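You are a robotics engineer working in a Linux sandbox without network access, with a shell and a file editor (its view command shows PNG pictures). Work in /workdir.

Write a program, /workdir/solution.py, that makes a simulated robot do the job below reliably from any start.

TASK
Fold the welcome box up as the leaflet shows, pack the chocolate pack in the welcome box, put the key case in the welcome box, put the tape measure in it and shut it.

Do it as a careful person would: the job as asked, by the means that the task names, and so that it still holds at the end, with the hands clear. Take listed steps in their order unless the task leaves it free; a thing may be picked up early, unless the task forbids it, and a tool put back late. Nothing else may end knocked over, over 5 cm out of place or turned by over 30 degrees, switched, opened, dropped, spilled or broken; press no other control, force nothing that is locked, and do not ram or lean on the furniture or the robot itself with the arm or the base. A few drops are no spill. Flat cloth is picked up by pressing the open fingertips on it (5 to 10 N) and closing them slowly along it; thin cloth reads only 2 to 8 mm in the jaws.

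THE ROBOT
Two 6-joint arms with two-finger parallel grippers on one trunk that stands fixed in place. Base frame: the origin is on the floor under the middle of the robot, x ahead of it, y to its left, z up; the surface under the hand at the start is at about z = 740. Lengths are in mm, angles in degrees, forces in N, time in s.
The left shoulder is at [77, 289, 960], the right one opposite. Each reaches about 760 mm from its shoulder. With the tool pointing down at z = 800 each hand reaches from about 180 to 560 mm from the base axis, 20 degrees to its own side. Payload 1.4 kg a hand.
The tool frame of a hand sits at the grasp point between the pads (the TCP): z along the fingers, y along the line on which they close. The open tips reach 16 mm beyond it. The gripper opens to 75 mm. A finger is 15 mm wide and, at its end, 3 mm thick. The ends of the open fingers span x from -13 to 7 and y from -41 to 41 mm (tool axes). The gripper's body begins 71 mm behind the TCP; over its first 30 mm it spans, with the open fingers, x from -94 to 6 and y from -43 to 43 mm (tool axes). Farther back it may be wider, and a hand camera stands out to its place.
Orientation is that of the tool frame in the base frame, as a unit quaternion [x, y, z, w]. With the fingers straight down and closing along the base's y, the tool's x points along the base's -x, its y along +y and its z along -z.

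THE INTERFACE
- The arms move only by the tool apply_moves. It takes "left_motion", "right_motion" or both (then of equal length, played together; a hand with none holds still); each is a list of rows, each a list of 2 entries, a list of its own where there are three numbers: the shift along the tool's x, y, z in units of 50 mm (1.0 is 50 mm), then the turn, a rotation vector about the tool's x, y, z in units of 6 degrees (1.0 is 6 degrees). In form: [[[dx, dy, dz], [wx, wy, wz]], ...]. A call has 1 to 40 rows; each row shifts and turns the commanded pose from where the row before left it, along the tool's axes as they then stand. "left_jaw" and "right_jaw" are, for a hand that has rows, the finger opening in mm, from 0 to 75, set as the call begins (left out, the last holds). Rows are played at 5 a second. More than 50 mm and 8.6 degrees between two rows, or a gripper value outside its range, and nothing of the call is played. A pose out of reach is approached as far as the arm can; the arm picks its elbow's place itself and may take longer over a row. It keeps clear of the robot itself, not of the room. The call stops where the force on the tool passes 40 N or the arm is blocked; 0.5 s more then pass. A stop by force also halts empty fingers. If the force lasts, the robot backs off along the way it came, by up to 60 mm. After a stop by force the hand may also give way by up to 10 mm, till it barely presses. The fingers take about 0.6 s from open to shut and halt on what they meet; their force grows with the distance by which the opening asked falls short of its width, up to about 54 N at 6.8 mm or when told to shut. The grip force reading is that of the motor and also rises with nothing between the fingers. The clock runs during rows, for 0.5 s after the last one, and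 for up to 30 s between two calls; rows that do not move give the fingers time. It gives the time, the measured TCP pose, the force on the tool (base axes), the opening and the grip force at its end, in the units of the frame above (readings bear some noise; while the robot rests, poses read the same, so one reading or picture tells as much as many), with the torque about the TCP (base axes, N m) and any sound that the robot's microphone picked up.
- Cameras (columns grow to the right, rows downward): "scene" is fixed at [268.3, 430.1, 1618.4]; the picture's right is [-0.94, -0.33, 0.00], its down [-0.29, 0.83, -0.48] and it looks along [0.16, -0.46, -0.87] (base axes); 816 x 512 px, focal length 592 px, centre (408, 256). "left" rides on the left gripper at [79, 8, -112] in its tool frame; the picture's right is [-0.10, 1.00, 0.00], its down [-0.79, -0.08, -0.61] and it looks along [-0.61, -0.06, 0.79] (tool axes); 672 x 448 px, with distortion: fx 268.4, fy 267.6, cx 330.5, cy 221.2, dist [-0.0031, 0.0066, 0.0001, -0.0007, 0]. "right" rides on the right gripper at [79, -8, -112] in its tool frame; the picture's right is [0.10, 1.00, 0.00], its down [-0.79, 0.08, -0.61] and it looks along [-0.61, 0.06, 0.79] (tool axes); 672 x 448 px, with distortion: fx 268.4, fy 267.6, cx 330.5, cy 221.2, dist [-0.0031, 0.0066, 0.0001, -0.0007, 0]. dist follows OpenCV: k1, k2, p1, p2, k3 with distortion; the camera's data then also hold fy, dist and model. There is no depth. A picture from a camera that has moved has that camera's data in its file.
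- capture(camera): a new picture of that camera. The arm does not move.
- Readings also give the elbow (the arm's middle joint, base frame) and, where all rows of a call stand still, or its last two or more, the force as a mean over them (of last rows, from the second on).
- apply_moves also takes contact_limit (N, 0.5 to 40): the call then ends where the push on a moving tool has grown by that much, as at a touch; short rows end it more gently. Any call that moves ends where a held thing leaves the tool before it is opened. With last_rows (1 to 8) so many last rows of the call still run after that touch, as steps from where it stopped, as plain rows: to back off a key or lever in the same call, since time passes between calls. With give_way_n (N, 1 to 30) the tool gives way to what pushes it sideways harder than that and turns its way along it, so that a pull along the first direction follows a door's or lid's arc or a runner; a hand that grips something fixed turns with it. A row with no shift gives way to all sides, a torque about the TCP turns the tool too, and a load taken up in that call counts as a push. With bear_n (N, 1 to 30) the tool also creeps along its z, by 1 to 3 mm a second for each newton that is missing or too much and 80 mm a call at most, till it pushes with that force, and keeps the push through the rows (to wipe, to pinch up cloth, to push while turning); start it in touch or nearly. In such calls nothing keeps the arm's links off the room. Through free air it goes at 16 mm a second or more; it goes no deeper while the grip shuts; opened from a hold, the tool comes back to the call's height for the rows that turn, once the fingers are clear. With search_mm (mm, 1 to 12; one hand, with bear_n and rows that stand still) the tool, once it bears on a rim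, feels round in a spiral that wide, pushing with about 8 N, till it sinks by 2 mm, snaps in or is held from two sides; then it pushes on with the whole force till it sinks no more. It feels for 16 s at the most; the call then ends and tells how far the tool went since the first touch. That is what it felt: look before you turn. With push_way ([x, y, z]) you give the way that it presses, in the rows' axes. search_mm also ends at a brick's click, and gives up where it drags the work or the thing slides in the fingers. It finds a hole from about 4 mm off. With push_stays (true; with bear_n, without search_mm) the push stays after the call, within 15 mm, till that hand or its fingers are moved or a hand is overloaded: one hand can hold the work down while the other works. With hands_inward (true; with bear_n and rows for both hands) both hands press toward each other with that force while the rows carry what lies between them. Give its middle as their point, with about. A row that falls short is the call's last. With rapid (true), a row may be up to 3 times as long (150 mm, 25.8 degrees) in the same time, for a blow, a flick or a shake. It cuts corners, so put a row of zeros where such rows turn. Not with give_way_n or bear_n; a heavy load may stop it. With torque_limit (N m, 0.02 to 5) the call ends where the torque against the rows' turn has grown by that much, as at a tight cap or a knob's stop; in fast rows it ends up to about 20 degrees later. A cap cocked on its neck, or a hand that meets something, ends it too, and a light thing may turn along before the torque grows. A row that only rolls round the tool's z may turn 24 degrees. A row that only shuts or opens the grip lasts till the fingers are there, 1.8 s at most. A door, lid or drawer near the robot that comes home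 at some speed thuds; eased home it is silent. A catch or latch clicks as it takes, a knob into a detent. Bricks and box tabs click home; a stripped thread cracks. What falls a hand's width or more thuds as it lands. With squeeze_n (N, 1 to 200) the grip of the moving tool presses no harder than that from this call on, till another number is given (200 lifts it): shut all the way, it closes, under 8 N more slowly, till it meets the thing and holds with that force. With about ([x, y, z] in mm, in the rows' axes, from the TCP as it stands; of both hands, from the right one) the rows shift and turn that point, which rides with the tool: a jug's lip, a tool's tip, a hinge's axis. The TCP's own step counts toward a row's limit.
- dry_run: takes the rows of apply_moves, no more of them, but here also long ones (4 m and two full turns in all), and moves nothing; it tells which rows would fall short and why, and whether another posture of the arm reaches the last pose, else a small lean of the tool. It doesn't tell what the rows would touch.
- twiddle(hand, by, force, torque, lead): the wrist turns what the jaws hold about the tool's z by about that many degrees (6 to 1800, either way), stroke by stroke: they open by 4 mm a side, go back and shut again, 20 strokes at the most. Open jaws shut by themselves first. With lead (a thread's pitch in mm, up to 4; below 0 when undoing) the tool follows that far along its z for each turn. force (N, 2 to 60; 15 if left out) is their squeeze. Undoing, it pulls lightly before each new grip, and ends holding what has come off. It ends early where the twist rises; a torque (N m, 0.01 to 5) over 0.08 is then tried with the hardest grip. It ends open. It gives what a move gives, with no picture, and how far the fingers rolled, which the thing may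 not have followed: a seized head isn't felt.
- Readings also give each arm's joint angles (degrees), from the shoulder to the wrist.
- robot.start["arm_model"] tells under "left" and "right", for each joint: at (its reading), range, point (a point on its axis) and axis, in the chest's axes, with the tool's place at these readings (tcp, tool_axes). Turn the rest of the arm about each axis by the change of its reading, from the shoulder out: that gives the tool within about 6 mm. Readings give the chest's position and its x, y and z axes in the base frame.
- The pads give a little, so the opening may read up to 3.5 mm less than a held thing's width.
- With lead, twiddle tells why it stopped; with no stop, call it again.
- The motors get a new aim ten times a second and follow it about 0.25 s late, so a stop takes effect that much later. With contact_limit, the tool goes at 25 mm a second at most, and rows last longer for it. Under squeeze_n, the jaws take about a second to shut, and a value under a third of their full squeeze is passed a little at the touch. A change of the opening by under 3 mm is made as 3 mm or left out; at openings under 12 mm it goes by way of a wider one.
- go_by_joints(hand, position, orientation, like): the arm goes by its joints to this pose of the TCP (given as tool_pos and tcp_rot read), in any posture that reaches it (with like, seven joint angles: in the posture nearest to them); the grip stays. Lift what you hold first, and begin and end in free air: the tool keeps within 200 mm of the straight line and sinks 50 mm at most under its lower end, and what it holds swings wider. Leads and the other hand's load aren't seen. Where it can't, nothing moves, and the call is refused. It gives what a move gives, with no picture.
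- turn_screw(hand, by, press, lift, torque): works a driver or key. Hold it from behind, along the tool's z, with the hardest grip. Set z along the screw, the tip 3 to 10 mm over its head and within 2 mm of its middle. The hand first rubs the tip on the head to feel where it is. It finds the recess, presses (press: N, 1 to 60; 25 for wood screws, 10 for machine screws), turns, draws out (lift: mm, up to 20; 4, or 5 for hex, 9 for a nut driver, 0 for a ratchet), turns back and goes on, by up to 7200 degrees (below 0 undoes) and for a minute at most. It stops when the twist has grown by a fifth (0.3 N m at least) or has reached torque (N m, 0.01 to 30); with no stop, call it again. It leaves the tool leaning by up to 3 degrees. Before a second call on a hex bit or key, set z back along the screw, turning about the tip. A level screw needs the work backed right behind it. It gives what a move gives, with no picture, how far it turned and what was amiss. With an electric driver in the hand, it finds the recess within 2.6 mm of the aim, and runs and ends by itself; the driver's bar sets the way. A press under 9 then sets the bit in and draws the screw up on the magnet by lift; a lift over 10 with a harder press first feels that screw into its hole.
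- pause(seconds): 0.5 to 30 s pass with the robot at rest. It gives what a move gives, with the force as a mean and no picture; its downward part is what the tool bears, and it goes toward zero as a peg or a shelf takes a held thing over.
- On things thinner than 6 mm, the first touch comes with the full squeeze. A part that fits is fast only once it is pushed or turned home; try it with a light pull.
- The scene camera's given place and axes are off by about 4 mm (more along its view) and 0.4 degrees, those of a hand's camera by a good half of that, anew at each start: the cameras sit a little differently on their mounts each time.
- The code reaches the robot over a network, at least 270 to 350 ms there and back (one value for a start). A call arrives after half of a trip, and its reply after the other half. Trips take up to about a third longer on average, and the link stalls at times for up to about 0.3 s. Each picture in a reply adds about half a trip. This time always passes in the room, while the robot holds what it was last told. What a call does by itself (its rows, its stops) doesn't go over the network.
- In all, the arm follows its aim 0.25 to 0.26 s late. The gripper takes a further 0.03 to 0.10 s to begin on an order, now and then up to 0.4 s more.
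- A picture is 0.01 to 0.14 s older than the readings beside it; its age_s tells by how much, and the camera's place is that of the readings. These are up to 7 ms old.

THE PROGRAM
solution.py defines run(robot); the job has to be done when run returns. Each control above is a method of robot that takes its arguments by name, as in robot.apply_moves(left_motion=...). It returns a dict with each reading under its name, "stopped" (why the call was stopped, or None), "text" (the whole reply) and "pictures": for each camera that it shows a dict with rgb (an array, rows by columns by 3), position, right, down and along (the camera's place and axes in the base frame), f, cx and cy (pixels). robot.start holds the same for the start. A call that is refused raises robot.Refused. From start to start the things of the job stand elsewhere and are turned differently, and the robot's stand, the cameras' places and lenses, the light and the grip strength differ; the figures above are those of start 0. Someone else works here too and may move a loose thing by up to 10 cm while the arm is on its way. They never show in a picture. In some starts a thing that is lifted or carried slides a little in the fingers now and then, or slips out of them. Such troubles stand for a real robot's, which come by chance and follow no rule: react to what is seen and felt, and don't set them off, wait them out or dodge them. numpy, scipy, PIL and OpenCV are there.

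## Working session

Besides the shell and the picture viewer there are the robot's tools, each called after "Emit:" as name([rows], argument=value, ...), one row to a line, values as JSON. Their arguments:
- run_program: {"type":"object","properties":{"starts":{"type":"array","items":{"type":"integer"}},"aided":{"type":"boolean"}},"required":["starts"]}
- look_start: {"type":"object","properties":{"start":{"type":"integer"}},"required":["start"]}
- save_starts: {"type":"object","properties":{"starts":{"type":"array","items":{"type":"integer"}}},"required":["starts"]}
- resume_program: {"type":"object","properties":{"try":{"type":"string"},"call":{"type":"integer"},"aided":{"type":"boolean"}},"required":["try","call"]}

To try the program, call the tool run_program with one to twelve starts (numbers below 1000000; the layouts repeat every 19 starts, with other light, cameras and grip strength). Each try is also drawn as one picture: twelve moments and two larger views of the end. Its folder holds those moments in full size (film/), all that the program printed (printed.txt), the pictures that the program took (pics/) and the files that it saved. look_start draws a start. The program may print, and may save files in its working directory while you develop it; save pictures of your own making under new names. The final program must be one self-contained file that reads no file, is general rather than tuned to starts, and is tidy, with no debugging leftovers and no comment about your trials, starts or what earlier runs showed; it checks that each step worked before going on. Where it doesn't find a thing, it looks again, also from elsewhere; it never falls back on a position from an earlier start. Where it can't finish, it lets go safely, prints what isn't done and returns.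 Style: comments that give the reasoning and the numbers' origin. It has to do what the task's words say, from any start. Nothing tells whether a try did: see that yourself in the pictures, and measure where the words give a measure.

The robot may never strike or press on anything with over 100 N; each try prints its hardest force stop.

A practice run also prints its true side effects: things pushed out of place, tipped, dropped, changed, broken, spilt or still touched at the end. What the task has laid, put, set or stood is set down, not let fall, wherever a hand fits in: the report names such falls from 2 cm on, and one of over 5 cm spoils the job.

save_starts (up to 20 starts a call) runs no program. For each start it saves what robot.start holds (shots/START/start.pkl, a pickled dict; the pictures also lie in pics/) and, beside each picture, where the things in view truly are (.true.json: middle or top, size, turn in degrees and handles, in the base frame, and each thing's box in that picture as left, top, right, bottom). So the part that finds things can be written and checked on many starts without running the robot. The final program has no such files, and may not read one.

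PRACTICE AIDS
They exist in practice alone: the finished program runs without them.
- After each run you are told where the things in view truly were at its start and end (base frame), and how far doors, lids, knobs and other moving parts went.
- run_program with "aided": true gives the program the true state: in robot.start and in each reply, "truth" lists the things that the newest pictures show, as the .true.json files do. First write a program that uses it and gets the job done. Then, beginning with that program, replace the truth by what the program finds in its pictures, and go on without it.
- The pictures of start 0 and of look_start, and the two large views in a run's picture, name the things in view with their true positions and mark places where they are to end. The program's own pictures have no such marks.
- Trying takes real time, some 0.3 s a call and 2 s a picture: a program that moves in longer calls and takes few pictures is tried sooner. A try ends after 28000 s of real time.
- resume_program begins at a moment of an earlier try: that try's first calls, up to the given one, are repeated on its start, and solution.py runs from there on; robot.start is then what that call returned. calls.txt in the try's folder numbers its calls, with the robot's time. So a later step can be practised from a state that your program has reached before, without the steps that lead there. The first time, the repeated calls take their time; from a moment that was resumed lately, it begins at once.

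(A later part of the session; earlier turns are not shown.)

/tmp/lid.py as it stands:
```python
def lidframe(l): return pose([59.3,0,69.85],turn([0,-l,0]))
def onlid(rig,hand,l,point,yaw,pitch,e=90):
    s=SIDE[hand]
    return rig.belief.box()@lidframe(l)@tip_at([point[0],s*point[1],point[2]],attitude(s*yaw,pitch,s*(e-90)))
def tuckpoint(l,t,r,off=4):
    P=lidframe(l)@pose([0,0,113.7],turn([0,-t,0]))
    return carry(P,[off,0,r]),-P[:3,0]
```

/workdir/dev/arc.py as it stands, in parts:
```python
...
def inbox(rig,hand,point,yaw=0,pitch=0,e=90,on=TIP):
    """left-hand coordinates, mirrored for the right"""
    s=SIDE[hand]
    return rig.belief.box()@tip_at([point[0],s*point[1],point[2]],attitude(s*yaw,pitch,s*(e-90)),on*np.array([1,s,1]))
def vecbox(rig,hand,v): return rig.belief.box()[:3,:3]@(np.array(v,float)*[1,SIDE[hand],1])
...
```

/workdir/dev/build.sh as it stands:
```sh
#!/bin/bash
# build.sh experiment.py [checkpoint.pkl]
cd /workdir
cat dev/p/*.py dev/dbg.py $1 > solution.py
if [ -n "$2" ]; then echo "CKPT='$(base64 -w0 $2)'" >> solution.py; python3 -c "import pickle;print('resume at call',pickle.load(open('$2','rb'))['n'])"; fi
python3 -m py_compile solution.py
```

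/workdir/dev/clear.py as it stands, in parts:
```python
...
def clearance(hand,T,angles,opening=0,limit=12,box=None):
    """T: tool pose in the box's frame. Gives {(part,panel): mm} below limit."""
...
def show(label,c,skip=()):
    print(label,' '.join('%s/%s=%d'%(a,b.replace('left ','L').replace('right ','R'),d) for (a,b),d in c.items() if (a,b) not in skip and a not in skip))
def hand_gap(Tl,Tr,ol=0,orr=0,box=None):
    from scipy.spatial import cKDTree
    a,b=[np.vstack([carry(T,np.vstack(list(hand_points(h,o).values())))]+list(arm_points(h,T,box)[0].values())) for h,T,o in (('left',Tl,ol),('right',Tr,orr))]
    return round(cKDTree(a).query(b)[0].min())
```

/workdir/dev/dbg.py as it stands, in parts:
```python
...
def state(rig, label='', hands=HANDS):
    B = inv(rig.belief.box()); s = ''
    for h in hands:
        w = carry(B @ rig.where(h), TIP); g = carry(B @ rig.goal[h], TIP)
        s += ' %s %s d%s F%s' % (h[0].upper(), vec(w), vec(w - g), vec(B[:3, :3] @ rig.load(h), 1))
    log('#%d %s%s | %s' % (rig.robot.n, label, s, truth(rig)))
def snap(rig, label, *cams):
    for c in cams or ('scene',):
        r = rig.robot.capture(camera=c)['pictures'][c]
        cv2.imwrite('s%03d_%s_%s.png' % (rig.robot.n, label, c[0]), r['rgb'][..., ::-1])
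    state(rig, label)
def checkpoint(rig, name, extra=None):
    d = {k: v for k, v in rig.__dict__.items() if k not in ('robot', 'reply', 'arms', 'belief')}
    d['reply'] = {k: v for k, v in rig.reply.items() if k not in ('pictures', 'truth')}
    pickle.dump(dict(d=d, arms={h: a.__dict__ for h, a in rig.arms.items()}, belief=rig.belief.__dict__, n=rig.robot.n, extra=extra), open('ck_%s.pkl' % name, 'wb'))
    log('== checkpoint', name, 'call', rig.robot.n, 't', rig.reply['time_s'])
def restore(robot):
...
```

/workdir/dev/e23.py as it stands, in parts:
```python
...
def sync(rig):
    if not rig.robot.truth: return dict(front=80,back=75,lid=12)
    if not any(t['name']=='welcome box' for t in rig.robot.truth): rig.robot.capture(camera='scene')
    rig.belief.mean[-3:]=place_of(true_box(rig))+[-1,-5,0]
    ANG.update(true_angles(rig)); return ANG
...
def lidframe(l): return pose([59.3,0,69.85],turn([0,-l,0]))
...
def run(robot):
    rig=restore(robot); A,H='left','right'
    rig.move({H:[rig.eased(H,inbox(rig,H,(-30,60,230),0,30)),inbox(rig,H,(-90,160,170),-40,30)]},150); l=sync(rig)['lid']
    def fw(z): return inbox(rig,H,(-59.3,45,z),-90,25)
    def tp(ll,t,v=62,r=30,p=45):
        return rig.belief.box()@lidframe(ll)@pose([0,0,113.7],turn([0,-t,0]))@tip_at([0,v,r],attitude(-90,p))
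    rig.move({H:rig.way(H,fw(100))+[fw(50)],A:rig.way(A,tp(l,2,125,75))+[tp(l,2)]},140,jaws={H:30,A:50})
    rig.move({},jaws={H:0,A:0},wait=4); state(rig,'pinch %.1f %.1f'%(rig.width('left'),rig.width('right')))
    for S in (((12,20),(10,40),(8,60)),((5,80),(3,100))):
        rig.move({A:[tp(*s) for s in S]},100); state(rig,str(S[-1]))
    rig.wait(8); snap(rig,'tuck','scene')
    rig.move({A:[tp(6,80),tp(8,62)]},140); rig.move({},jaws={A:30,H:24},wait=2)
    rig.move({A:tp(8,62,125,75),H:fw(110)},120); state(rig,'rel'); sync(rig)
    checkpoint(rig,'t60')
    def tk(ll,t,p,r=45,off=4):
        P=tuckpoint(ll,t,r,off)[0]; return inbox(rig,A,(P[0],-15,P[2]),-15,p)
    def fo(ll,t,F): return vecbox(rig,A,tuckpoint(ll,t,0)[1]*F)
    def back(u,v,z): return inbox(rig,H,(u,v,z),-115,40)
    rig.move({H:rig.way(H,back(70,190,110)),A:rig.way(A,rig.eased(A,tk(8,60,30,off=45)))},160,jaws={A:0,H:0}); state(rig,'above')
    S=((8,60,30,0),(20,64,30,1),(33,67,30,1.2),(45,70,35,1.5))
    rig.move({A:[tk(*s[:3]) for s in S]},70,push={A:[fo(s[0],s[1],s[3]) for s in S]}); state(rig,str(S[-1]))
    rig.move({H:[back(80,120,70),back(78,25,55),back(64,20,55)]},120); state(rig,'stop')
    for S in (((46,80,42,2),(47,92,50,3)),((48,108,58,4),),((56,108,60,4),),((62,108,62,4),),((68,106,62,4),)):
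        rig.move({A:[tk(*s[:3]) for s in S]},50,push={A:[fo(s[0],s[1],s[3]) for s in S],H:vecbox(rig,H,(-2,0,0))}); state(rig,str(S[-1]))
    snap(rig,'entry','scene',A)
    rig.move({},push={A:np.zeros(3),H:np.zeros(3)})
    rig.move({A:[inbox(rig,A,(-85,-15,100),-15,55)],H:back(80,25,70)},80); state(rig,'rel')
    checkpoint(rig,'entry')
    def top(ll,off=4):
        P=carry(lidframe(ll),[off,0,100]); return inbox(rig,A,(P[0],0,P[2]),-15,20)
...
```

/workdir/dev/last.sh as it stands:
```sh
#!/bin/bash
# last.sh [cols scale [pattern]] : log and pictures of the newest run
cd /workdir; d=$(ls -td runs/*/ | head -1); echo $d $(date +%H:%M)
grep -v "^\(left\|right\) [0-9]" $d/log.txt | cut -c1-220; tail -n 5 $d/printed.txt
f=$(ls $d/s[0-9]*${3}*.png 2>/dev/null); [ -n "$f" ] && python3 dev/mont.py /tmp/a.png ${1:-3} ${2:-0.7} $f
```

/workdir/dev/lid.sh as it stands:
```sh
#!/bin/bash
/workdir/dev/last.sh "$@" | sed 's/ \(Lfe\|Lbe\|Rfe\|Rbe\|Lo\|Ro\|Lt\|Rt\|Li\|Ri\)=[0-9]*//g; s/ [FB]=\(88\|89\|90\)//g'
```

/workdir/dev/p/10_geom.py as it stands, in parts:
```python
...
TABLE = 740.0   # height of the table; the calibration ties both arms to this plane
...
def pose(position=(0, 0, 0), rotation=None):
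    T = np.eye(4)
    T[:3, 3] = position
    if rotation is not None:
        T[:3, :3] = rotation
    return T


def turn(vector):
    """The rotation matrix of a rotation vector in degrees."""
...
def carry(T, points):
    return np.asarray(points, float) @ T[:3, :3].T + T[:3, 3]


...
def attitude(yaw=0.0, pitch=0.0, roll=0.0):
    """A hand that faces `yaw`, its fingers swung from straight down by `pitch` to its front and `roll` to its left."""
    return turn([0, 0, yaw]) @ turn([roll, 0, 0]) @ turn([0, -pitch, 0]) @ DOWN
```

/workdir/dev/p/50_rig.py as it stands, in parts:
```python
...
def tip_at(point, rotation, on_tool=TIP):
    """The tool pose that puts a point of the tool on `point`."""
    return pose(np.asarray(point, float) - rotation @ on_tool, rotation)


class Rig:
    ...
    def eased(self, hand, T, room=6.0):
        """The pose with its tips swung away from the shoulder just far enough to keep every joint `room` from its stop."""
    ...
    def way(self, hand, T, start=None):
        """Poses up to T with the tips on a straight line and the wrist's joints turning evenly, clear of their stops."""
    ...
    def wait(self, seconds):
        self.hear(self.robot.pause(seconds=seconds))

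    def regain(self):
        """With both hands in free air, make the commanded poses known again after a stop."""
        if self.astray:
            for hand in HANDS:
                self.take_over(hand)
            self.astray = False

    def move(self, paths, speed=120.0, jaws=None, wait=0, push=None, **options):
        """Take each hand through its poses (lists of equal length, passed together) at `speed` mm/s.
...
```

```bash
cd /workdir; python3 - <<'EOF'
s=open('dev/e23.py').read()
s=s.replace("(((12,20),(10,40),(8,60)),((5,80),(3,100)))","(((9,20),(2,40),(-6,60)),((-15,80),(-24,100)))")
s=s.replace("rig.move({A:[tp(6,80),tp(8,62)]},140)","rig.move({A:[tp(-15,80),tp(-4,62)]},140)").replace("tp(8,62,125,75)","tp(-4,62,125,75)")
s=s.replace("state(rig,'rel'); sync(rig)\n    checkpoint(rig,'t60')","state(rig,'rel'); sync(rig)\n    checkpoint(rig,'t60')")
s=s.replace("tk(8,60,30,off=45)","tk(-4,60,30,off=45)").replace("S=((8,60,30,0),(20,64,30,1)","S=((-4,60,30,0),(8,62,30,0.7),(20,64,30,1)")
open('dev/e23.py','w').write(s)
EOF
dev/build.sh dev/e23.py runs/047_start2/ck_tuck.pkl; python3 dev/dry.py
cat > /tmp/s2.py <<'EOF'
import sys; sys.path.insert(0,'/workdir/dev')
from clear import *
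exec(open('/tmp/lid.py').read())
np.set_printoptions(precision=0,suppress=True,linewidth=200)
def tp(ll,t,v=62,r=30,p=45): return lidframe(ll)@pose([0,0,113.7],turn([0,-t,0]))@tip_at([0,v,r],attitude(-90,p))
base={'front':90,'back':90}
for s in ('left','right'):
    base.update({s+' front ear':90,s+' back ear':90,s+' outer':90,s+' top':90,s+' inner':90,s+' wing':90})
B=pose([370,0,TABLE],turn([0,0,-5]))
H=tip_at([-59.3,-45,50],attitude(90,25))
show('H',clearance('right',H,{**base,'lid':0,'tuck':90},30,25,B))
for l,t in ((12,0),(2,40),(-15,80),(-24,100)):
    T=tp(l,t); show(str((l,t,hand_gap(T,H,0,0,B))),clearance('left',T,{**base,'lid':l,'tuck':t},0,20,B))
EOF
python3 /tmp/s2.py
```

```text
resume at call 365
GIVEUP the right hand cannot reach [ 486. -157.  862.] (joints [  12.   56.   51.   89.   56. -118.]) [(1000, 'rig.move({H:rig.way(H,back(70,190,110)),A:rig.way(A,rig.eased(A,tk(-4,60,30,off=45)))},160')]
dry ok; tight joints: {}
H tip/front=14 finger/front=14 finger/Rwing=21 plate/tuck=13 plate/Rwing=16 motor/tuck=22
(12, 0, 55) tip/tuck=0 finger/tuck=0
(2, 40, 54) tip/tuck=0 finger/tuck=0
(-15, 80, 46) tip/tuck=0 finger/tuck=0
(-24, 100, 45) tip/tuck=0 tip/Lwing=18 finger/tuck=0 finger/Lwing=1
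```

```bash
cd /workdir; sed -i 's/(u,v,z),-115,40)/(u,v,z),-85,38)/; s/def tp(ll,t,v=62,r=30,p=45)/def tp(ll,t,v=60,r=33,p=36)/; s/back(64,20,55)/back(67,20,55)/' dev/e23.py; dev/build.sh dev/e23.py runs/047_start2/ck_tuck.pkl; python3 dev/dry.py
```

```text
resume at call 365Traceback (most recent call last):
  File "/workdir/dev/dry.py", line 29, in <module>
    try: G['run'](R())
         ~~~~~~~~^^^^^
  File "/workdir/solution.py", line 1012, in run
    rig.move({A:[inbox(rig,A,(-90,0,160),-15,30),top(55,15)],H:back(80,170,110)},140)
    ~~~~~~~~^^^^^^^^^^^^^^^^^^^^^^^^^^^^^^^^^^^^^^^^^^^^^^^^^^^^^^^^^^^^^^^^^^^^^^^^^
  File "/workdir/solution.py", line 617, in move
    gaps = np.array([gap(p[leg - 1], p[leg]) for p in paths.values()])
                                     ~^^^^^
IndexError: list index out of range
```

```bash
cd /workdir; sed -i 's/H:back(80,170,110)},140)/H:[back(80,100,90),back(80,170,110)]},140)/' dev/e23.py; dev/build.sh dev/e23.py runs/047_start2/ck_tuck.pkl; python3 dev/dry.py
```

```text
resume at call 365
dry ok; tight joints: {}
```

Emit:
resume_program(try="047_start2", call=365, aided=true)

```text
start 2: the program crashed; ended at 766 s after 15 calls; force stops 0; side effects: welcome box flap is still touched; welcome box back is still touched; picture: runs/048_start2/film.png
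truly, at the start (base frame, mm): welcome box middle [370.0, 42.0, 741.0], turned -98.0 degrees; chocolate pack middle [313.0, -299.0, 748.0], turned 97.0 degrees; welcome box inside top [373.0, 42.0, 743.0], turned -98.0 degrees; key case middle [379.0, 376.0, 748.0], turned -167.0 degrees; tape measure middle [575.0, 325.0, 748.0], turned -155.0 degrees; welcome box left wall top middle [394.0, 216.0, 741.0], turned to 0.0 degrees (shut 90.0, open 0.0); welcome box left inner wall middle [399.0, 253.0, 741.0], turned to 0.0 degrees (shut 90.0, open 0.0); welcome box left outer wall middle [389.0, 179.0, 741.0], turned to -0.0 degrees (shut 90.0, open 0.0); welcome box left front ear middle [296.0, 180.0, 741.0], turned to -0.0 degrees (shut 90.0, open 0.0); welcome box left back ear middle [478.0, 155.0, 741.0], turned to 0.0 degrees (shut 90.0, open 0.0); welcome box right front ear middle [261.0, -70.0, 741.0], turned to -0.0 degrees (shut 90.0, open 0.0); welcome box right outer wall middle [350.0, -95.0, 741.0], turned to -0.0 degrees (shut 90.0, open 0.0); welcome box right wall top middle [345.0, -132.0, 741.0], turned to 0.0 degrees (shut 90.0, open 0.0); welcome box right inner wall middle [340.0, -169.0, 741.0], turned to 0.0 degrees (shut 90.0, open 0.0); welcome box front wall middle [277.0, 55.0, 741.0], turned to 0.0 degrees (shut 90.0, open 0.0); welcome box left lid wing middle [570.0, 133.0, 741.0], turned to 0.0 degrees (shut 90.0, open 0.0)
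truly, at the end (base frame, mm): welcome box middle [364.0, -16.0, 741.0], turned -99.0 degrees; chocolate pack middle [317.0, -369.0, 748.0], turned 97.0 degrees; welcome box inside top [368.0, -16.0, 743.0], turned -99.0 degrees; key case middle [357.0, -18.0, 751.0], turned 80.0 degrees; tape measure middle [359.0, -16.0, 767.0], turned 170.0 degrees; welcome box tuck flap middle [323.0, -9.0, 870.0], turned to 96.0 degrees (shut 90.0, open 0.0); welcome box back wall middle [421.0, -25.0, 776.0], turned to 91.1 degrees (shut 90.0, open 0.0); welcome box lid middle [382.0, -19.0, 852.0], turned to 42.4 degrees (shut 90.0, open 0.0); welcome box right back ear middle [379.0, -120.0, 774.0], turned to 89.5 degrees (shut 90.0, open 0.0); welcome box right lid wing middle [348.0, -107.0, 835.0], turned to 88.6 degrees (shut 90.0, open 0.0); welcome box right wall top middle [348.0, -115.0, 811.0], turned to 82.9 degrees (shut 90.0, open 0.0); welcome box front wall middle [305.0, -6.0, 776.0], turned to 89.5 degrees (shut 90.0, open 0.0); welcome box right inner wall middle [348.0, -111.0, 777.0], turned to 96.5 degrees (shut 90.0, open 0.0); welcome box right outer wall middle [347.0, -118.0, 776.0], turned to 89.6 degrees (shut 90.0, open 0.0); welcome box left wall top middle [380.0, 83.0, 811.0], turned to 89.9 degrees (shut 90.0, open 0.0); welcome box left outer wall middle [381.0, 87.0, 776.0], turned to 89.6 degrees (shut 90.0, open 0.0)
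truly, parts that move: welcome box left wall top turns from 90 (shut) to 0 (open) degrees: 0 at the start, 0 to 90 on the way, 89.9 at the end; welcome box left inner wall turns from 90 (shut) to 0 (open) degrees: 0 at the start, 0 to 89.5 on the way, 89.5 at the end; welcome box left outer wall turns from 90 (shut) to 0 (open) degrees: -0 at the start, -0 to 89.6 on the way, 89.6 at the end; welcome box left front ear turns from 90 (shut) to 0 (open) degrees: -0 at the start, -0 to -0 on the way, -0 at the end; welcome box left back ear turns from 90 (shut) to 0 (open) degrees: 0 at the start, 0 to 89.5 on the way, 89.5 at the end; welcome box right front ear turns from 90 (shut) to 0 (open) degrees: -0 at the start, -0 to -0 on the way, -0 at the end; welcome box right outer wall turns from 90 (shut) to 0 (open) degrees: -0 at the start, -0 to 89.6 on the way, 89.6 at the end; welcome box right wall top turns from 90 (shut) to 0 (open) degrees: 0 at the start, 0 to 83 on the way, 82.9 at the end
Traceback (most recent call last):
  File "solution.py", line 1005, in run
    rig.move({A:[tk(*s[:3]) for s in S]},50,push={A:[fo(s[0],s[1],s[3]) for s in S],H:vecbox(rig,H,(-2,0,0))}); state(rig,str(S[-1]))
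    ~~~~~~~~^^^^^^^^^^^^^^^^^^^^^^^^^^^^^^^^^^^^^^^^^^^^^^^^^^^^^^^^^^^^^^^^^^^^^^^^^^^^^^^^^^^^^^^^^^^^^^^^^^
  File "solution.py", line 644, in move
    return self._play({h: (a + a[-1:] * count)[:count] for h, a in aims.items()}, jaws, **options)
           ~~~~~~~~~~^^^^^^^^^^^^^^^^^^^^^^^^^^^^^^^^^^^^^^^^^^^^^^^^^^^^^^^^^^^^^^^^^^^^^^^^^^^^^
  File "solution.py", line 572, in _play
    raise GiveUp("an arm fell short of its pose")
<run_path>.GiveUp: an arm fell short of its pose
```

```bash
cd /workdir; dev/lid.sh 2 0.8
```

```text
runs/048_start2/ 23:28
#368 pinch 2.2 2.5 L (51,61,214) d(1,1,-2) F(0.2,-0.3,-0.3) R (-61,-50,49) d(-1,-5,-1) F(-0.3,0.2,-0.2) | B=91 lid=2 tuck=2 Lw=91 Rw=89 box 362,-13,741 y-10 t0
#369 (-6, 60) L (42,61,201) d(-2,1,-2) F(2.7,-1.4,-1.3) R (-60,-50,49) d(-1,-5,-1) F(-0.4,-0.0,0.5) | tuck=55 Lw=91 Rw=89 box 363,-13,742 y-10 t0
#370 (-24, 100) L (72,62,184) d(-2,2,2) F(3.9,-1.8,-1.1) R (-60,-50,49) d(0,-5,-1) F(-0.5,0.1,0.5) | B=86 lid=-14 tuck=94 Lw=91 Rw=89 box 363,-14,742 y-11 t0
#372 tuck L (72,61,184) d(-2,1,2) F(4.1,-1.9,-1.1) R (-60,-50,49) d(0,-5,-1) F(-0.5,0.2,0.1) | B=86 lid=-14 tuck=94 Lw=91 Rw=89 box 364,-14,742 y-11 t0
#375 rel L (3,124,225) d(-1,-1,2) F(-3.5,1.9,2.3) R (-58,-47,111) d(1,-2,1) F(-0.1,1.3,-2.8) | tuck=55 Lw=91 Rw=89 box 363,-14,741 y-10 t0
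== checkpoint t60 call 375 t 751.5
#376 above L (54,-14,245) d(-1,1,-1) F(-0.2,0.1,0.1) R (70,-193,110) d(0,-3,-0) F(0.4,1.7,-2.8) | lid=-2 tuck=47 Lw=91 Rw=89 box 366,-16,741 y-9 t0
#377 (45, 70, 35, 1.5) L (-57,-16,140) d(6,-1,5) F(-0.5,0.0,-1.2) R (70,-193,110) d(0,-3,-0) F(0.3,1.4,-2.1) | lid=40 tuck=72 Lw=91 Rw=89 box 366,-16,741 y-9 t0
#378 stop L (-57,-16,140) d(6,-1,5) F(-0.6,0.1,-1.0) R (70,-21,56) d(3,-1,1) F(-0.1,0.9,-1.3) | B=91 lid=40 tuck=73 Lw=91 Rw=89 box 366,-16,741 y-9 t0
#379 (47, 92, 50, 3) L (-51,-14,121) d(5,1,5) F(-0.8,0.6,0.8) R (67,-21,57) d(0,-1,2) F(-2.2,-0.1,0.1) | B=91 lid=42 tuck=93 Lw=91 Rw=89 box 364,-16,741 y-9 t0
   #380 ["left hand out of reach, approached as far as the arm can: row 1 (row 1: the arm would meet the robot's body; short by 3.0 mm and 1.0 degrees)"]
    return self._play({h: (a + a[-1:] * count)[:count] for h, a in aims.items()}, jaws, **options)
           ~~~~~~~~~~^^^^^^^^^^^^^^^^^^^^^^^^^^^^^^^^^^^^^^^^^^^^^^^^^^^^^^^^^^^^^^^^^^^^^^^^^^^^^
  File "solution.py", line 572, in _play
    raise GiveUp("an arm fell short of its pose")
<run_path>.GiveUp: an arm fell short of its pose
```

View /workdir/runs/048_start2/film.png

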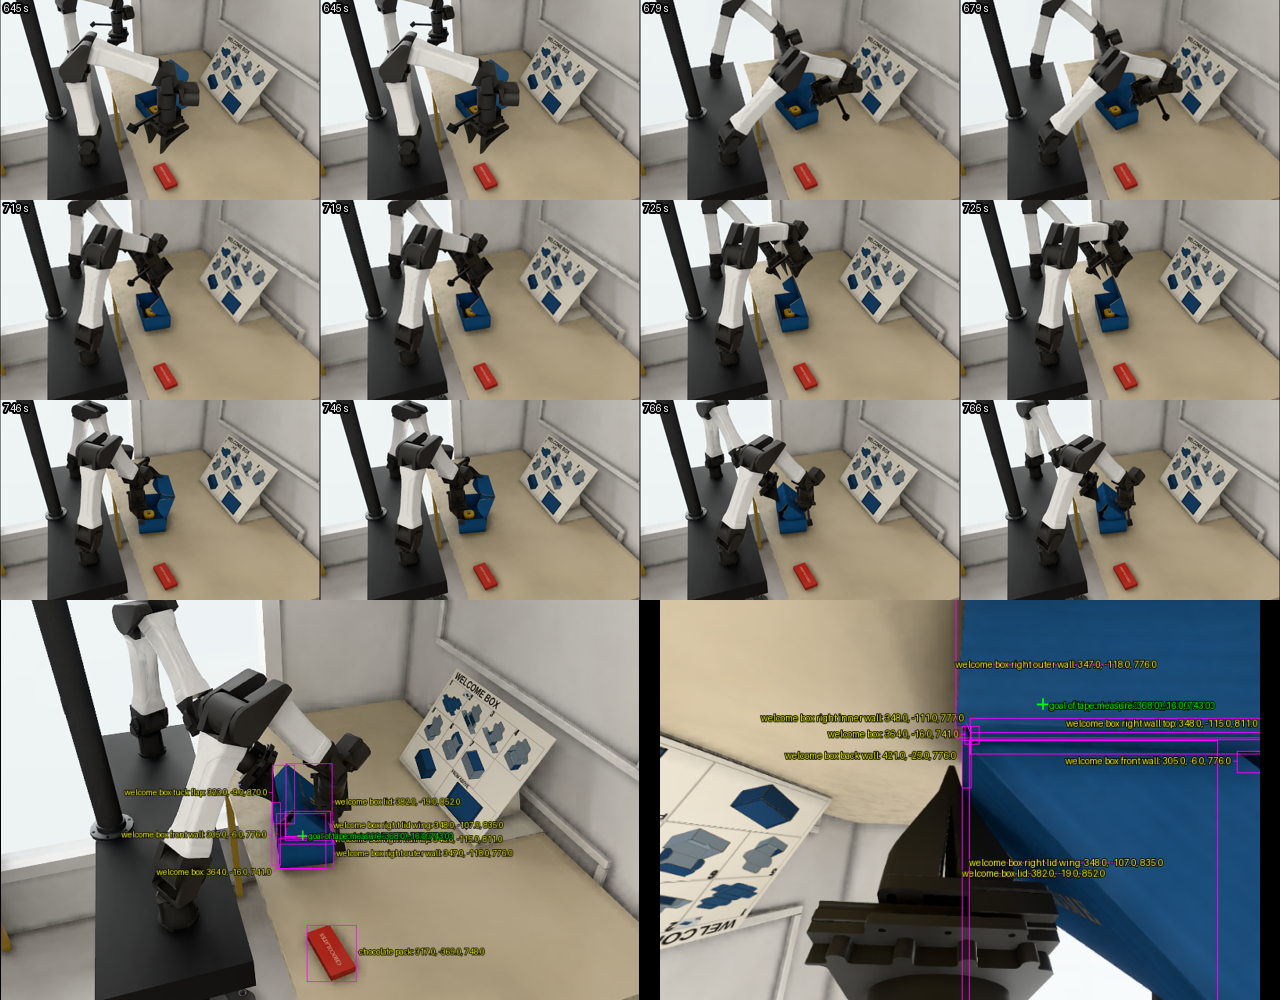

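```bash
cd /workdir; cat > /tmp/e.py <<'EOF'
def run(robot):
    rig=restore(robot); A,H='left','right'
    def tk(ll,t,p=28,r=45,off=4):
        P=tuckpoint(ll,t,r,off)[0]; return inbox(rig,A,(P[0],-15,P[2]),-15,p)
    def fo(ll,t,F): return vecbox(rig,A,tuckpoint(ll,t,0)[1]*F)
    def back(u,v,z): return inbox(rig,H,(u,v,z),-85,38)
    rig.move({H:rig.way(H,back(70,190,110)),A:rig.way(A,rig.eased(A,tk(-4,55,30,off=45)))},160,jaws={A:0,H:0}); rig.astray=True; rig.regain(); state(rig,'above')
    S=((-4,50,0),(8,58,0.7),(20,64,1),(33,67,1.2),(45,70,1.5))
    rig.move({A:[tk(*s[:2]) for s in S]},70,push={A:[fo(*s) for s in S]}); state(rig,str(S[-1]))
    rig.move({H:[back(80,120,70),back(78,25,55),back(67,20,55)]},120); state(rig,'stop')
    for S in (((46,80,2.5),(47,92,4)),((48,108,6),),((56,108,6),),((62,108,6),),((68,106,6),),((74,103,5),)):
        rig.move({A:[tk(*s[:2],r=40) for s in S]},50,push={A:[fo(*s) for s in S],H:vecbox(rig,H,(-3,0,0))}); state(rig,str(S[-1]))
    snap(rig,'entry','scene',A)
    rig.move({},push={A:np.zeros(3),H:np.zeros(3)})
    rig.move({A:[inbox(rig,A,(-75,-15,100),-15,28)],H:back(80,25,70)},80); state(rig,'rel')
    checkpoint(rig,'entry')
    def top(ll,off=4):
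        P=carry(lidframe(ll),[off,0,100]); return inbox(rig,A,(P[0],0,P[2]),-15,20)
    rig.move({A:[inbox(rig,A,(-80,0,160),-15,28),top(55,15)],H:[back(80,100,90),back(80,170,110)]},140); state(rig,'over')
    rig.move({A:[top(70),top(80),top(90)]},60); state(rig,'down')
    rig.move({},push={A:[0,0,-10]}); state(rig,'press'); rig.wait(10)
    rig.move({},push={A:np.zeros(3)}); rig.move({A:top(90,60)},60); state(rig,'off'); rig.wait(10); snap(rig,'end','scene',A)
EOF
cat /tmp/lid.py /tmp/e.py > /tmp/b.py; cat dev/arc.py /tmp/b.py > dev/e24.py; cp /tmp/lid.py dev/lidh.py; dev/build.sh dev/e24.py runs/048_start2/ck_t60.pkl; python3 dev/dry.py
```

```text
resume at call 375
dry ok; tight joints: {}
```

Emit:
resume_program(try="048_start2", call=375, aided=true)

```text
start 2: the program ran to its end; ended at 809 s after 24 calls; force stops 0; side effects: none; picture: runs/049_start2/film.png
truly, at the start (base frame, mm): welcome box middle [370.0, 42.0, 741.0], turned -98.0 degrees; chocolate pack middle [313.0, -299.0, 748.0], turned 97.0 degrees; welcome box inside top [373.0, 42.0, 743.0], turned -98.0 degrees; key case middle [379.0, 376.0, 748.0], turned -167.0 degrees; tape measure middle [575.0, 325.0, 748.0], turned -155.0 degrees; welcome box left wall top middle [394.0, 216.0, 741.0], turned to 0.0 degrees (shut 90.0, open 0.0); welcome box left inner wall middle [399.0, 253.0, 741.0], turned to 0.0 degrees (shut 90.0, open 0.0); welcome box left outer wall middle [389.0, 179.0, 741.0], turned to -0.0 degrees (shut 90.0, open 0.0); welcome box left front ear middle [296.0, 180.0, 741.0], turned to -0.0 degrees (shut 90.0, open 0.0); welcome box left back ear middle [478.0, 155.0, 741.0], turned to 0.0 degrees (shut 90.0, open 0.0); welcome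 box right front ear middle [261.0, -70.0, 741.0], turned to -0.0 degrees (shut 90.0, open 0.0); welcome box right outer wall middle [350.0, -95.0, 741.0], turned to -0.0 degrees (shut 90.0, open 0.0); welcome box right wall top middle [345.0, -132.0, 741.0], turned to 0.0 degrees (shut 90.0, open 0.0); welcome box right inner wall middle [340.0, -169.0, 741.0], turned to 0.0 degrees (shut 90.0, open 0.0); welcome box front wall middle [277.0, 55.0, 741.0], turned to 0.0 degrees (shut 90.0, open 0.0); welcome box left lid wing middle [570.0, 133.0, 741.0], turned to 0.0 degrees (shut 90.0, open 0.0)
truly, at the end (base frame, mm): welcome box middle [403.0, -20.0, 741.0], turned -103.0 degrees; chocolate pack middle [317.0, -369.0, 748.0], turned 97.0 degrees; welcome box inside top [407.0, -21.0, 743.0], turned -103.0 degrees; key case middle [392.0, -22.0, 751.0], turned 78.0 degrees; tape measure middle [393.0, -20.0, 767.0], turned 168.0 degrees; welcome box tuck flap middle [388.0, -16.0, 912.0], turned to 76.0 degrees (shut 90.0, open 0.0); welcome box right lid wing middle [396.0, -113.0, 854.0], turned to 88.5 degrees (shut 90.0, open 0.0); welcome box right wall top middle [381.0, -118.0, 811.0], turned to 82.6 degrees (shut 90.0, open 0.0); welcome box front wall middle [345.0, -7.0, 776.0], turned to 89.5 degrees (shut 90.0, open 0.0); welcome box right outer wall middle [381.0, -121.0, 776.0], turned to 89.6 degrees (shut 90.0, open 0.0); welcome box right inner wall middle [382.0, -114.0, 777.0], turned to 96.7 degrees (shut 90.0, open 0.0); welcome box lid middle [439.0, -28.0, 864.0], turned to 21.9 degrees (shut 90.0, open 0.0); welcome box left lid wing middle [436.0, 67.0, 854.0], turned to 91.1 degrees (shut 90.0, open 0.0); welcome box left wall top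 middle [425.0, 78.0, 811.0], turned to 89.8 degrees (shut 90.0, open 0.0); welcome box left front ear middle [393.0, 85.0, 775.0], turned to 89.5 degrees (shut 90.0, open 0.0); welcome box left inner wall middle [424.0, 74.0, 777.0], turned to 89.6 degrees (shut 90.0, open 0.0)
truly, parts that move: welcome box left wall top turns from 90 (shut) to 0 (open) degrees: 0 at the start, 0 to 89.9 on the way, 89.8 at the end; welcome box left inner wall turns from 90 (shut) to 0 (open) degrees: 0 at the start, 0 to 89.6 on the way, 89.6 at the end; welcome box left outer wall turns from 90 (shut) to 0 (open) degrees: -0 at the start, -0 to 89.6 on the way, 89.6 at the end; welcome box left front ear turns from 90 (shut) to 0 (open) degrees: -0 at the start, -0 to 89.5 on the way, 89.5 at the end; welcome box left back ear turns from 90 (shut) to 0 (open) degrees: 0 at the start, 0 to 0 on the way, 0 at the end; welcome box right front ear turns from 90 (shut) to 0 (open) degrees: -0 at the start, -0 to 89.5 on the way, 89.5 at the end; welcome box right outer wall turns from 90 (shut) to 0 (open) degrees: -0 at the start, -0 to 89.7 on the way, 89.6 at the end; welcome box right wall top turns from 90 (shut) to 0 (open) degrees: 0 at the start, 0 to 82.9 on the way, 82.6 at the end
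```

```bash
cd /workdir; dev/lid.sh 2 0.8
```

```text
runs/049_start2/ 23:32
#378 above L (60,-14,247) d(0,0,-0) F(0.2,-0.1,-0.1) R (70,-192,110) d(0,0,0) F(0.0,0.0,0.0) | lid=-2 tuck=47 Lw=91 Rw=89 box 367,-16,741 y-8 t0
#379 (45, 70, 1.5) L (-57,-16,138) d(7,-1,3) F(-0.4,0.0,-1.5) R (70,-192,110) d(0,0,-0) F(-0.0,-0.0,0.0) | B=91 lid=40 tuck=73 Lw=91 Rw=89 box 367,-16,741 y-8 t0
#380 stop L (-57,-16,138) d(6,-1,3) F(-0.6,0.1,-1.2) R (71,-20,55) d(4,0,0) F(-0.2,0.8,-1.1) | B=91 lid=40 tuck=74 Lw=91 Rw=89 box 366,-16,741 y-8 t0
#381 (47, 92, 4) L (-48,-14,122) d(5,1,2) F(2.1,-0.0,-3.6) R (69,-19,56) d(2,1,1) F(-3.4,-0.3,-0.1) | B=91 lid=41 tuck=96 Lw=91 Rw=89 box 366,-16,741 y-9 t0
#382 (48, 108, 6) L (-31,-14,113) d(14,1,2) F(2.9,-0.3,-1.2) R (69,-19,56) d(2,1,1) F(-3.4,-0.3,0.0) | B=91 lid=36 tuck=121 Lw=91 Rw=89 box 366,-16,741 y-9 t0
#383 (56, 108, 6) L (-31,-16,101) d(18,-1,5) F(2.0,0.2,0.0) R (68,-19,56) d(1,1,1) F(-3.4,-0.4,-0.3) | B=91 lid=36 tuck=125 Lw=91 Rw=89 box 366,-16,741 y-9 t0
#384 (62, 108, 6) L (-29,-17,95) d(23,-2,10) F(2.1,-0.2,-0.6) R (68,-19,56) d(1,1,1) F(-3.4,-0.3,-0.2) | B=91 lid=36 tuck=127 Lw=91 Rw=89 box 366,-16,741 y-9 t0
#385 (68, 106, 6) L (-25,-18,90) d(30,-3,17) F(1.8,-0.7,-0.8) R (68,-19,56) d(1,1,1) F(-3.4,-0.3,-0.2) | B=91 lid=36 tuck=132 Lw=91 Rw=89 box 366,-16,741 y-9 t0
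#386 (74, 103, 5) L (-28,-20,81) d(28,-5,20) F(2.0,-0.7,-4.0) R (68,-19,56) d(1,1,1) F(-3.4,-0.4,-0.1) | B=91 lid=36 tuck=130 Lw=91 Rw=89 box 366,-16,741 y-10 t0
#388 entry L (-28,-20,81) d(28,-5,20) F(2.0,-0.7,-4.0) R (68,-19,56) d(1,1,1) F(-3.4,-0.4,-0.1) | B=91 lid=36 tuck=130 Lw=91 Rw=89 box 366,-16,741 y-10 t0
#390 rel L (-73,-16,102) d(2,-1,2) F(0.4,-0.4,-1.5) R (80,-24,70) d(0,1,-0) F(-0.3,-0.4,0.3) | B=91 lid=22 tuck=76 Lw=91 Rw=88 box 363,-15,741 y-10 t0
== checkpoint entry call 390 t 776.4
#391 over L (-19,0,140) d(-5,0,1) F(0.9,0.1,-1.0) R (77,-171,108) d(-3,-1,-2) F(-0.1,-0.6,1.5) | lid=17 tuck=99 Lw=91 Rw=88 box 381,-18,741 y-11 t0
#392 down L (-43,0,76) d(-2,0,2) F(0.6,-0.1,-1.6) R (76,-170,108) d(-4,0,-2) F(-0.1,-0.6,1.4) | lid=32 tuck=111 Lw=91 Rw=88 box 382,-18,741 y-11 t0
#393 press L (-60,10,54) d(-20,10,-20) F(0.3,0.9,-4.4) R (76,-170,108) d(-4,0,-2) F(-0.1,-0.6,1.4) | lid=43 tuck=92 Lw=91 Rw=88 box 402,-20,741 y-13 t0
#396 off L (-40,1,131) d(1,1,1) F(0.2,-0.4,-0.5) R (77,-171,108) d(-3,-1,-2) F(-0.0,-0.5,1.2) | lid=22 tuck=76 Lw=91 Rw=88 box 403,-20,741 y-13 t0
#399 end L (-39,1,131) d(1,1,1) F(0.1,-0.4,-0.7) R (77,-171,108) d(-3,-1,-2) F(-0.0,-0.4,1.1) | lid=22 tuck=76 Lw=91 Rw=88 box 403,-20,741 y-13 t0
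```

```bash
cd /workdir; cat > /tmp/e.py <<'EOF'
def run(robot):
    rig=restore(robot); A,H='left','right'; sync(rig)
    def tk(ll,t,r=45,off=4):
        P=tuckpoint(ll,t,r,off)[0]; return inbox(rig,A,(P[0],35,P[2]),-35,28)
    def fo(ll,t,F): return vecbox(rig,A,tuckpoint(ll,t,0)[1]*F)
    def top(ll,off=4,s=85):
        P=carry(lidframe(ll),[off,0,s]); return inbox(rig,H,(P[0],40,P[2]),-85,32)
    def fl(ll,F): return vecbox(rig,H,-lidframe(ll)[:3,0]*F)
    rig.move({H:[inbox(rig,H,(85,40,150),-85,32),top(22,15)],A:[inbox(rig,A,(-100,35,110),-35,28),tk(45,76,45,20)]},120); state(rig,'near')
    rig.move({H:[top(22),top(35),top(47)]},60,push={H:[fl(22,0),fl(35,1.3),fl(47,2)]}); state(rig,'lid47')
    for S in (((47,76,45,0),(48,95,45,2.5),(49,110,45,4)),((55,110,42,4.2),),((60,110,38,4.6),),((66,108,32,5),)):
        rig.move({A:[tk(*s[:3]) for s in S],H:[top(s[0]) for s in S]},50,push={A:[fo(s[0],s[1],s[3]) for s in S],H:[fl(s[0],2.5) for s in S]}); state(rig,str(S[-1]))
    snap(rig,'entry','scene',A)
    rig.move({A:inbox(rig,A,(-85,35,100),-35,28)},60,push={A:np.zeros(3)}); state(rig,'rel')
    checkpoint(rig,'entry')
    rig.move({A:inbox(rig,A,(-70,180,170),-35,28)},140)
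    for l in (74,82,90):
        rig.move({H:top(l)},60,push={H:fl(l,3)}); state(rig,'down')
    rig.move({},push={H:[0,0,-12]}); state(rig,'press'); rig.wait(10); snap(rig,'pressed','scene')
    rig.move({},push={H:np.zeros(3)}); rig.move({H:top(90,60)},60); state(rig,'off'); rig.wait(20); snap(rig,'end','scene',H)
EOF
cat dev/arc.py dev/lidh.py /tmp/e.py > dev/e25.py; dev/build.sh dev/e25.py runs/049_start2/ck_entry.pkl; python3 dev/dry.py
cat > /tmp/s2.py <<'EOF'
import sys; sys.path.insert(0,'/workdir/dev')
from clear import *
exec(open('/tmp/lid.py').read())
np.set_printoptions(precision=0,suppress=True,linewidth=200)
base={'front':90,'back':90}
for s in ('left','right'):
    base.update({s+' front ear':90,s+' back ear':90,s+' outer':90,s+' top':90,s+' inner':90,s+' wing':90})
B=pose([365,-15,TABLE],turn([0,0,-10]))
for l,t,r in ((47,76,45),(49,110,45),(66,108,32)):
    P=tuckpoint(l,t,r,4)[0]; T=tip_at([P[0],35,P[2]],attitude(-35,28))
    P=carry(lidframe(l),[4,0,85]); H=tip_at([P[0],-40,P[2]],attitude(85,32))
    show(str((l,t,hand_gap(T,H,0,0,B))),clearance('left',T,{**base,'lid':l,'tuck':t},0,15,B)); show('  H',clearance('right',H,{**base,'lid':l,'tuck':t},0,15,B))
EOF
python3 /tmp/s2.py
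```

```text
resume at call 390
dry ok; tight joints: {}
(47, 76, 1) tip/tuck=2
  H tip/lid=0 finger/lid=5 finger/tuck=14
(49, 110, 2) tip/tuck=0 finger/lid=5 finger/tuck=2
  H tip/lid=0 finger/lid=6 finger/tuck=14
(66, 108, 0) tip/front=13 tip/lid=11 tip/tuck=0 finger/lid=0 finger/tuck=0
  H tip/lid=0 finger/lid=9
```

```bash
cd /workdir; cat > /tmp/s2.py <<'EOF'
import sys; sys.path.insert(0,'/workdir/dev')
from clear import *
exec(open('/tmp/lid.py').read())
np.set_printoptions(precision=0,suppress=True,linewidth=200)
base={'front':90,'back':90}
for s in ('left','right'):
    base.update({s+' front ear':90,s+' back ear':90,s+' outer':90,s+' top':90,s+' inner':90,s+' wing':90})
B=pose([365,-15,TABLE],turn([0,0,-10]))
for ya,pa,ea,va,yh,ph,vh in ((-35,28,90,50,85,32,50),(-35,40,90,50,85,45,50),(-50,45,90,50,70,45,50),(-20,30,70,50,70,45,50),(0,28,65,50,60,45,50),(-50,50,90,55,90,50,55)):
  print(ya,pa,ea,va,yh,ph,vh)
  for l,t,r in ((49,110,45),(66,108,32)):
    P=tuckpoint(l,t,r,5)[0]; T=tip_at([P[0],va,P[2]],attitude(ya,pa,ea-90))
    P=carry(lidframe(l),[5,0,85]); H=tip_at([P[0],-vh,P[2]],attitude(yh,ph))
    show(str((l,t,hand_gap(T,H,0,0,B))),{**clearance('left',T,{**base,'lid':l,'tuck':t},0,10,B),**{('H'+a,b):v for (a,b),v in clearance('right',H,{**base,'lid':l,'tuck':t},0,10,B).items()}})
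EOF
python3 /tmp/s2.py
```

```text
-35 28 90 50 85 32 50
(49, 110, 9) tip/tuck=0 finger/lid=6 finger/tuck=3 Htip/lid=0 Hfinger/lid=7
(66, 108, 8) tip/tuck=0 finger/lid=0 finger/tuck=0 Htip/lid=0 Hfinger/lid=10
-35 40 90 50 85 45 50
(49, 110, 50) tip/tuck=0 finger/tuck=6 Htip/lid=0 Hfinger/lid=4
(66, 108, 48) tip/tuck=0 finger/lid=2 finger/tuck=0 Htip/lid=0 Hfinger/lid=7
-50 45 90 50 70 45 50
(49, 110, 60) tip/tuck=1 finger/tuck=7 Htip/lid=0 Hfinger/lid=2 Hfinger/tuck=7
(66, 108, 55) tip/tuck=0 finger/lid=3 finger/tuck=1 Htip/lid=0 Hfinger/lid=6
-20 30 70 50 70 45 50
(49, 110, 73) tip/tuck=0 finger/lid=2 finger/tuck=0 Htip/lid=0 Hfinger/lid=2 Hfinger/tuck=7
(66, 108, 75) tip/tuck=0 finger/lid=0 finger/tuck=0 Htip/lid=0 Hfinger/lid=6
0 28 65 50 60 45 50
(49, 110, 84) tip/tuck=0 finger/lid=8 finger/tuck=3 Htip/lid=0 Hfinger/lid=1 Hfinger/tuck=4
(66, 108, 83) tip/tuck=0 finger/lid=0 finger/tuck=0 Htip/lid=0 Hfinger/lid=5
-50 50 90 55 90 50 55
(49, 110, 96) tip/tuck=1 finger/tuck=8 Htip/lid=0 Hfinger/lid=4
(66, 108, 93) tip/tuck=0 finger/lid=4 finger/tuck=2 Htip/lid=0 Hfinger/lid=6
```

```bash
cd /workdir; sed -i 's/^for ya,pa,ea,va,yh,ph,vh in .*/for ya,pa,ea,va,yh,ph,vh in ((-90,35,115,50,90,35,50),(-90,40,120,50,100,40,50),(-75,40,115,50,90,40,50),(-60,45,105,50,90,40,50)):/' /tmp/s2.py; python3 /tmp/s2.py
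```

```text
-90 35 115 50 90 35 50
(49, 110, 45) tip/tuck=0 finger/tuck=6 Htip/lid=0 Hfinger/lid=7
(66, 108, 43) tip/tuck=0 finger/lid=8 finger/tuck=3 Htip/lid=0 Hfinger/lid=10
-90 40 120 50 100 40 50
(49, 110, 75) tip/tuck=0 finger/tuck=6 Htip/lid=0 Hfinger/lid=8
(66, 108, 72) tip/tuck=0 finger/lid=10 finger/tuck=4 Htip/lid=0 Hfinger/lid=10
-75 40 115 50 90 40 50
(49, 110, 61) tip/tuck=0 finger/tuck=9 Htip/lid=0 Hfinger/lid=6
(66, 108, 60) tip/tuck=1 finger/tuck=7 Htip/lid=0 Hfinger/lid=9
-60 45 105 50 90 40 50
(49, 110, 68) tip/tuck=1 Htip/lid=0 Hfinger/lid=6
(66, 108, 64) tip/tuck=1 finger/lid=9 finger/tuck=6 Htip/lid=0 Hfinger/lid=9
```

```bash
cd /workdir; sed -i 's/(P\[0\],35,P\[2\]),-35,28)/(P[0],48,P[2]),-70,42,112)/; s/(P\[0\],40,P\[2\]),-85,32)/(P[0],45,P[2]),-90,40)/; s/(85,40,150),-85,32/(85,45,150),-90,40/; s/(-100,35,110),-35,28/(-100,60,120),-70,42,100/; s/(-85,35,100),-35,28/(-85,48,100),-70,42,105/; s/(-70,180,170),-35,28/(-70,180,170),-70,35/; s/r=45,off=4/r=45,off=5/; s/off=4,s=85/off=5,s=85/' /tmp/e.py; cat dev/arc.py dev/lidh.py /tmp/e.py > dev/e25.py; dev/build.sh dev/e25.py runs/049_start2/ck_entry.pkl; python3 dev/dry.py
```

```text
resume at call 390
dry ok; tight joints: {}
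```

Emit:
resume_program(try="049_start2", call=390, aided=true)

```text
start 2: the program ran to its end; ended at 834 s after 21 calls; force stops 0; side effects: none; picture: runs/050_start2/film.png
truly, at the start (base frame, mm): welcome box middle [370.0, 42.0, 741.0], turned -98.0 degrees; chocolate pack middle [313.0, -299.0, 748.0], turned 97.0 degrees; welcome box inside top [373.0, 42.0, 743.0], turned -98.0 degrees; key case middle [379.0, 376.0, 748.0], turned -167.0 degrees; tape measure middle [575.0, 325.0, 748.0], turned -155.0 degrees; welcome box left wall top middle [394.0, 216.0, 741.0], turned to 0.0 degrees (shut 90.0, open 0.0); welcome box left inner wall middle [399.0, 253.0, 741.0], turned to 0.0 degrees (shut 90.0, open 0.0); welcome box left outer wall middle [389.0, 179.0, 741.0], turned to -0.0 degrees (shut 90.0, open 0.0); welcome box left front ear middle [296.0, 180.0, 741.0], turned to -0.0 degrees (shut 90.0, open 0.0); welcome box left back ear middle [478.0, 155.0, 741.0], turned to 0.0 degrees (shut 90.0, open 0.0); welcome box right front ear middle [261.0, -70.0, 741.0], turned to -0.0 degrees (shut 90.0, open 0.0); welcome box right outer wall middle [350.0, -95.0, 741.0], turned to -0.0 degrees (shut 90.0, open 0.0); welcome box right wall top middle [345.0, -132.0, 741.0], turned to 0.0 degrees (shut 90.0, open 0.0); welcome box right inner wall middle [340.0, -169.0, 741.0], turned to 0.0 degrees (shut 90.0, open 0.0); welcome box front wall middle [277.0, 55.0, 741.0], turned to 0.0 degrees (shut 90.0, open 0.0); welcome box left lid wing middle [570.0, 133.0, 741.0], turned to 0.0 degrees (shut 90.0, open 0.0)
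truly, at the end (base frame, mm): welcome box middle [353.0, -16.0, 741.0], turned -111.0 degrees; chocolate pack middle [317.0, -369.0, 748.0], turned 97.0 degrees; key case middle [347.0, -16.0, 751.0], turned 72.0 degrees; tape measure middle [349.0, -14.0, 767.0], turned 162.0 degrees; welcome box lid middle [363.0, -19.0, 843.0], turned to 54.1 degrees (shut 90.0, open 0.0); welcome box right lid wing middle [315.0, -100.0, 822.0], turned to 88.7 degrees (shut 90.0, open 0.0); welcome box right wall top middle [317.0, -109.0, 811.0], turned to 82.9 degrees (shut 90.0, open 0.0); welcome box tuck flap middle [293.0, 8.0, 862.0], turned to 60.6 degrees (shut 90.0, open 0.0); welcome box right inner wall middle [318.0, -105.0, 777.0], turned to 96.5 degrees (shut 90.0, open 0.0); welcome box right outer wall middle [315.0, -112.0, 776.0], turned to 89.7 degrees (shut 90.0, open 0.0); welcome box front wall middle [299.0, 6.0, 776.0], turned to 91.0 degrees (shut 90.0, open 0.0); welcome box back wall middle [408.0, -37.0, 776.0], turned to 91.1 degrees (shut 90.0, open 0.0); welcome box left lid wing middle [383.0, 71.0, 822.0], turned to 91.0 degrees (shut 90.0, open 0.0); welcome box left wall top middle [390.0, 78.0, 811.0], turned to 89.9 degrees (shut 90.0, open 0.0); welcome box left front ear middle [360.0, 89.0, 774.0], turned to 89.5 degrees (shut 90.0, open 0.0); welcome box left inner wall middle [389.0, 74.0, 777.0], turned to 89.5 degrees (shut 90.0, open 0.0)
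truly, parts that move: welcome box left wall top turns from 90 (shut) to 0 (open) degrees: 0 at the start, 0 to 89.9 on the way, 89.9 at the end; welcome box left inner wall turns from 90 (shut) to 0 (open) degrees: 0 at the start, 0 to 89.5 on the way, 89.5 at the end; welcome box left outer wall turns from 90 (shut) to 0 (open) degrees: -0 at the start, -0 to 89.6 on the way, 89.6 at the end; welcome box left front ear turns from 90 (shut) to 0 (open) degrees: -0 at the start, -0 to 89.5 on the way, 89.5 at the end; welcome box left back ear turns from 90 (shut) to 0 (open) degrees: 0 at the start, 0 to 0 on the way, 0 at the end; welcome box right front ear turns from 90 (shut) to 0 (open) degrees: -0 at the start, -0 to 89.5 on the way, 89.5 at the end; welcome box right outer wall turns from 90 (shut) to 0 (open) degrees: -0 at the start, -0 to 89.7 on the way, 89.7 at the end; welcome box right wall top turns from 90 (shut) to 0 (open) degrees: 0 at the start, 0 to 82.9 on the way, 82.9 at the end
```

```bash
cd /workdir; dev/lid.sh 2 0.8
```

```text
runs/050_start2/ 23:35
#391 near L (-69,49,146) d(1,1,1) F(1.1,-1.1,-1.2) R (41,-46,154) d(0,-1,-1) F(-0.1,0.4,-0.5) | B=91 lid=22 tuck=76 Lw=91 Rw=88 box 363,-15,741 y-10 t0
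#392 lid47 L (-70,48,145) d(0,0,1) F(1.5,-1.1,-1.7) R (1,-46,134) d(1,-1,2) F(-1.2,1.1,-3.0) | B=91 lid=35 tuck=76 Lw=91 Rw=88 box 353,-14,741 y-14 t0
#393 (49, 110, 45, 4) L (-40,49,107) d(7,1,3) F(1.1,0.8,0.7) R (-4,-47,128) d(-2,-2,-1) F(-1.6,0.5,-2.8) | lid=40 tuck=119 Lw=91 Rw=88 box 354,-15,741 y-17 t0
#394 (55, 110, 42, 4.2) L (-40,51,101) d(9,3,5) F(2.9,-0.9,-1.2) R (-7,-46,123) d(0,-1,0) F(-1.5,0.8,-3.4) | lid=45 tuck=119 Lw=91 Rw=88 box 355,-15,741 y-18 t0
#395 (60, 110, 38, 4.6) L (-40,51,97) d(11,3,6) F(3.3,-1.1,-1.9) R (-9,-46,120) d(3,-1,3) F(-1.4,0.9,-3.0) | lid=47 tuck=120 Lw=91 Rw=88 box 355,-15,741 y-19 t0
#396 (66, 108, 32, 5) L (-40,51,93) d(13,3,8) F(2.2,-0.4,-0.1) R (-9,-44,113) d(7,1,4) F(-1.8,1.0,-4.2) | lid=52 tuck=119 Lw=91 Rw=88 box 356,-16,741 y-21 t0
#398 entry L (-40,51,93) d(13,3,8) F(2.2,-0.4,-0.1) R (-9,-44,113) d(7,1,4) F(-1.8,1.0,-4.2) | lid=52 tuck=118 Lw=91 Rw=88 box 356,-16,741 y-21 t0
#399 rel L (-86,48,100) d(-1,0,-0) F(-0.5,0.6,1.6) R (-9,-44,112) d(7,1,3) F(-1.9,0.6,-3.4) | B=91 lid=52 tuck=76 Lw=91 Rw=88 box 356,-16,741 y-21 t0
== checkpoint entry call 399 t 789.8
#401 down L (-71,179,172) d(-1,-1,2) F(0.3,0.4,0.9) R (-17,-44,99) d(4,1,1) F(-1.4,-0.2,-2.7) | B=91 lid=66 tuck=76 Lw=91 Rw=89 box 355,-16,741 y-21 t0
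#402 down L (-71,179,172) d(-1,-1,2) F(0.3,0.4,0.9) R (-20,-43,88) d(4,2,1) F(-1.1,-0.6,-2.8) | B=91 lid=76 tuck=76 Lw=91 Rw=89 box 355,-16,741 y-21 t0
#403 down L (-71,179,172) d(-1,-1,2) F(0.3,0.4,0.9) R (-21,-43,79) d(4,2,4) F(-0.3,0.7,-4.6) | B=91 lid=85 tuck=63 Lw=91 Rw=89 box 355,-16,741 y-21 t0
#404 press L (-70,179,172) d(0,-1,2) F(0.3,0.4,0.8) R (-23,-46,75) d(3,-1,0) F(-0.4,0.4,-12.5) | F=91 B=91 lid=86 tuck=59 Lw=91 Rw=89 box 355,-16,741 y-21 t0
#406 pressed L (-70,179,172) d(0,-1,2) F(0.4,0.2,0.6) R (-23,-45,75) d(2,0,-0) F(-0.4,-0.1,-11.8) | F=91 B=91 lid=86 tuck=55 Lw=91 Rw=89 box 355,-16,741 y-21 t0
#408 off L (-70,179,172) d(0,-1,2) F(0.4,0.2,0.5) R (-24,-46,130) d(2,-1,1) F(-0.1,1.3,-1.6) | F=91 B=91 lid=54 tuck=61 Lw=91 Rw=89 box 353,-16,741 y-21 t0
#411 end L (-70,179,172) d(0,-1,2) F(0.4,0.2,0.4) R (-23,-46,131) d(3,-1,1) F(-0.1,1.3,-1.7) | F=91 B=91 lid=54 tuck=61 Lw=91 Rw=89 box 353,-16,741 y-21 t0
```

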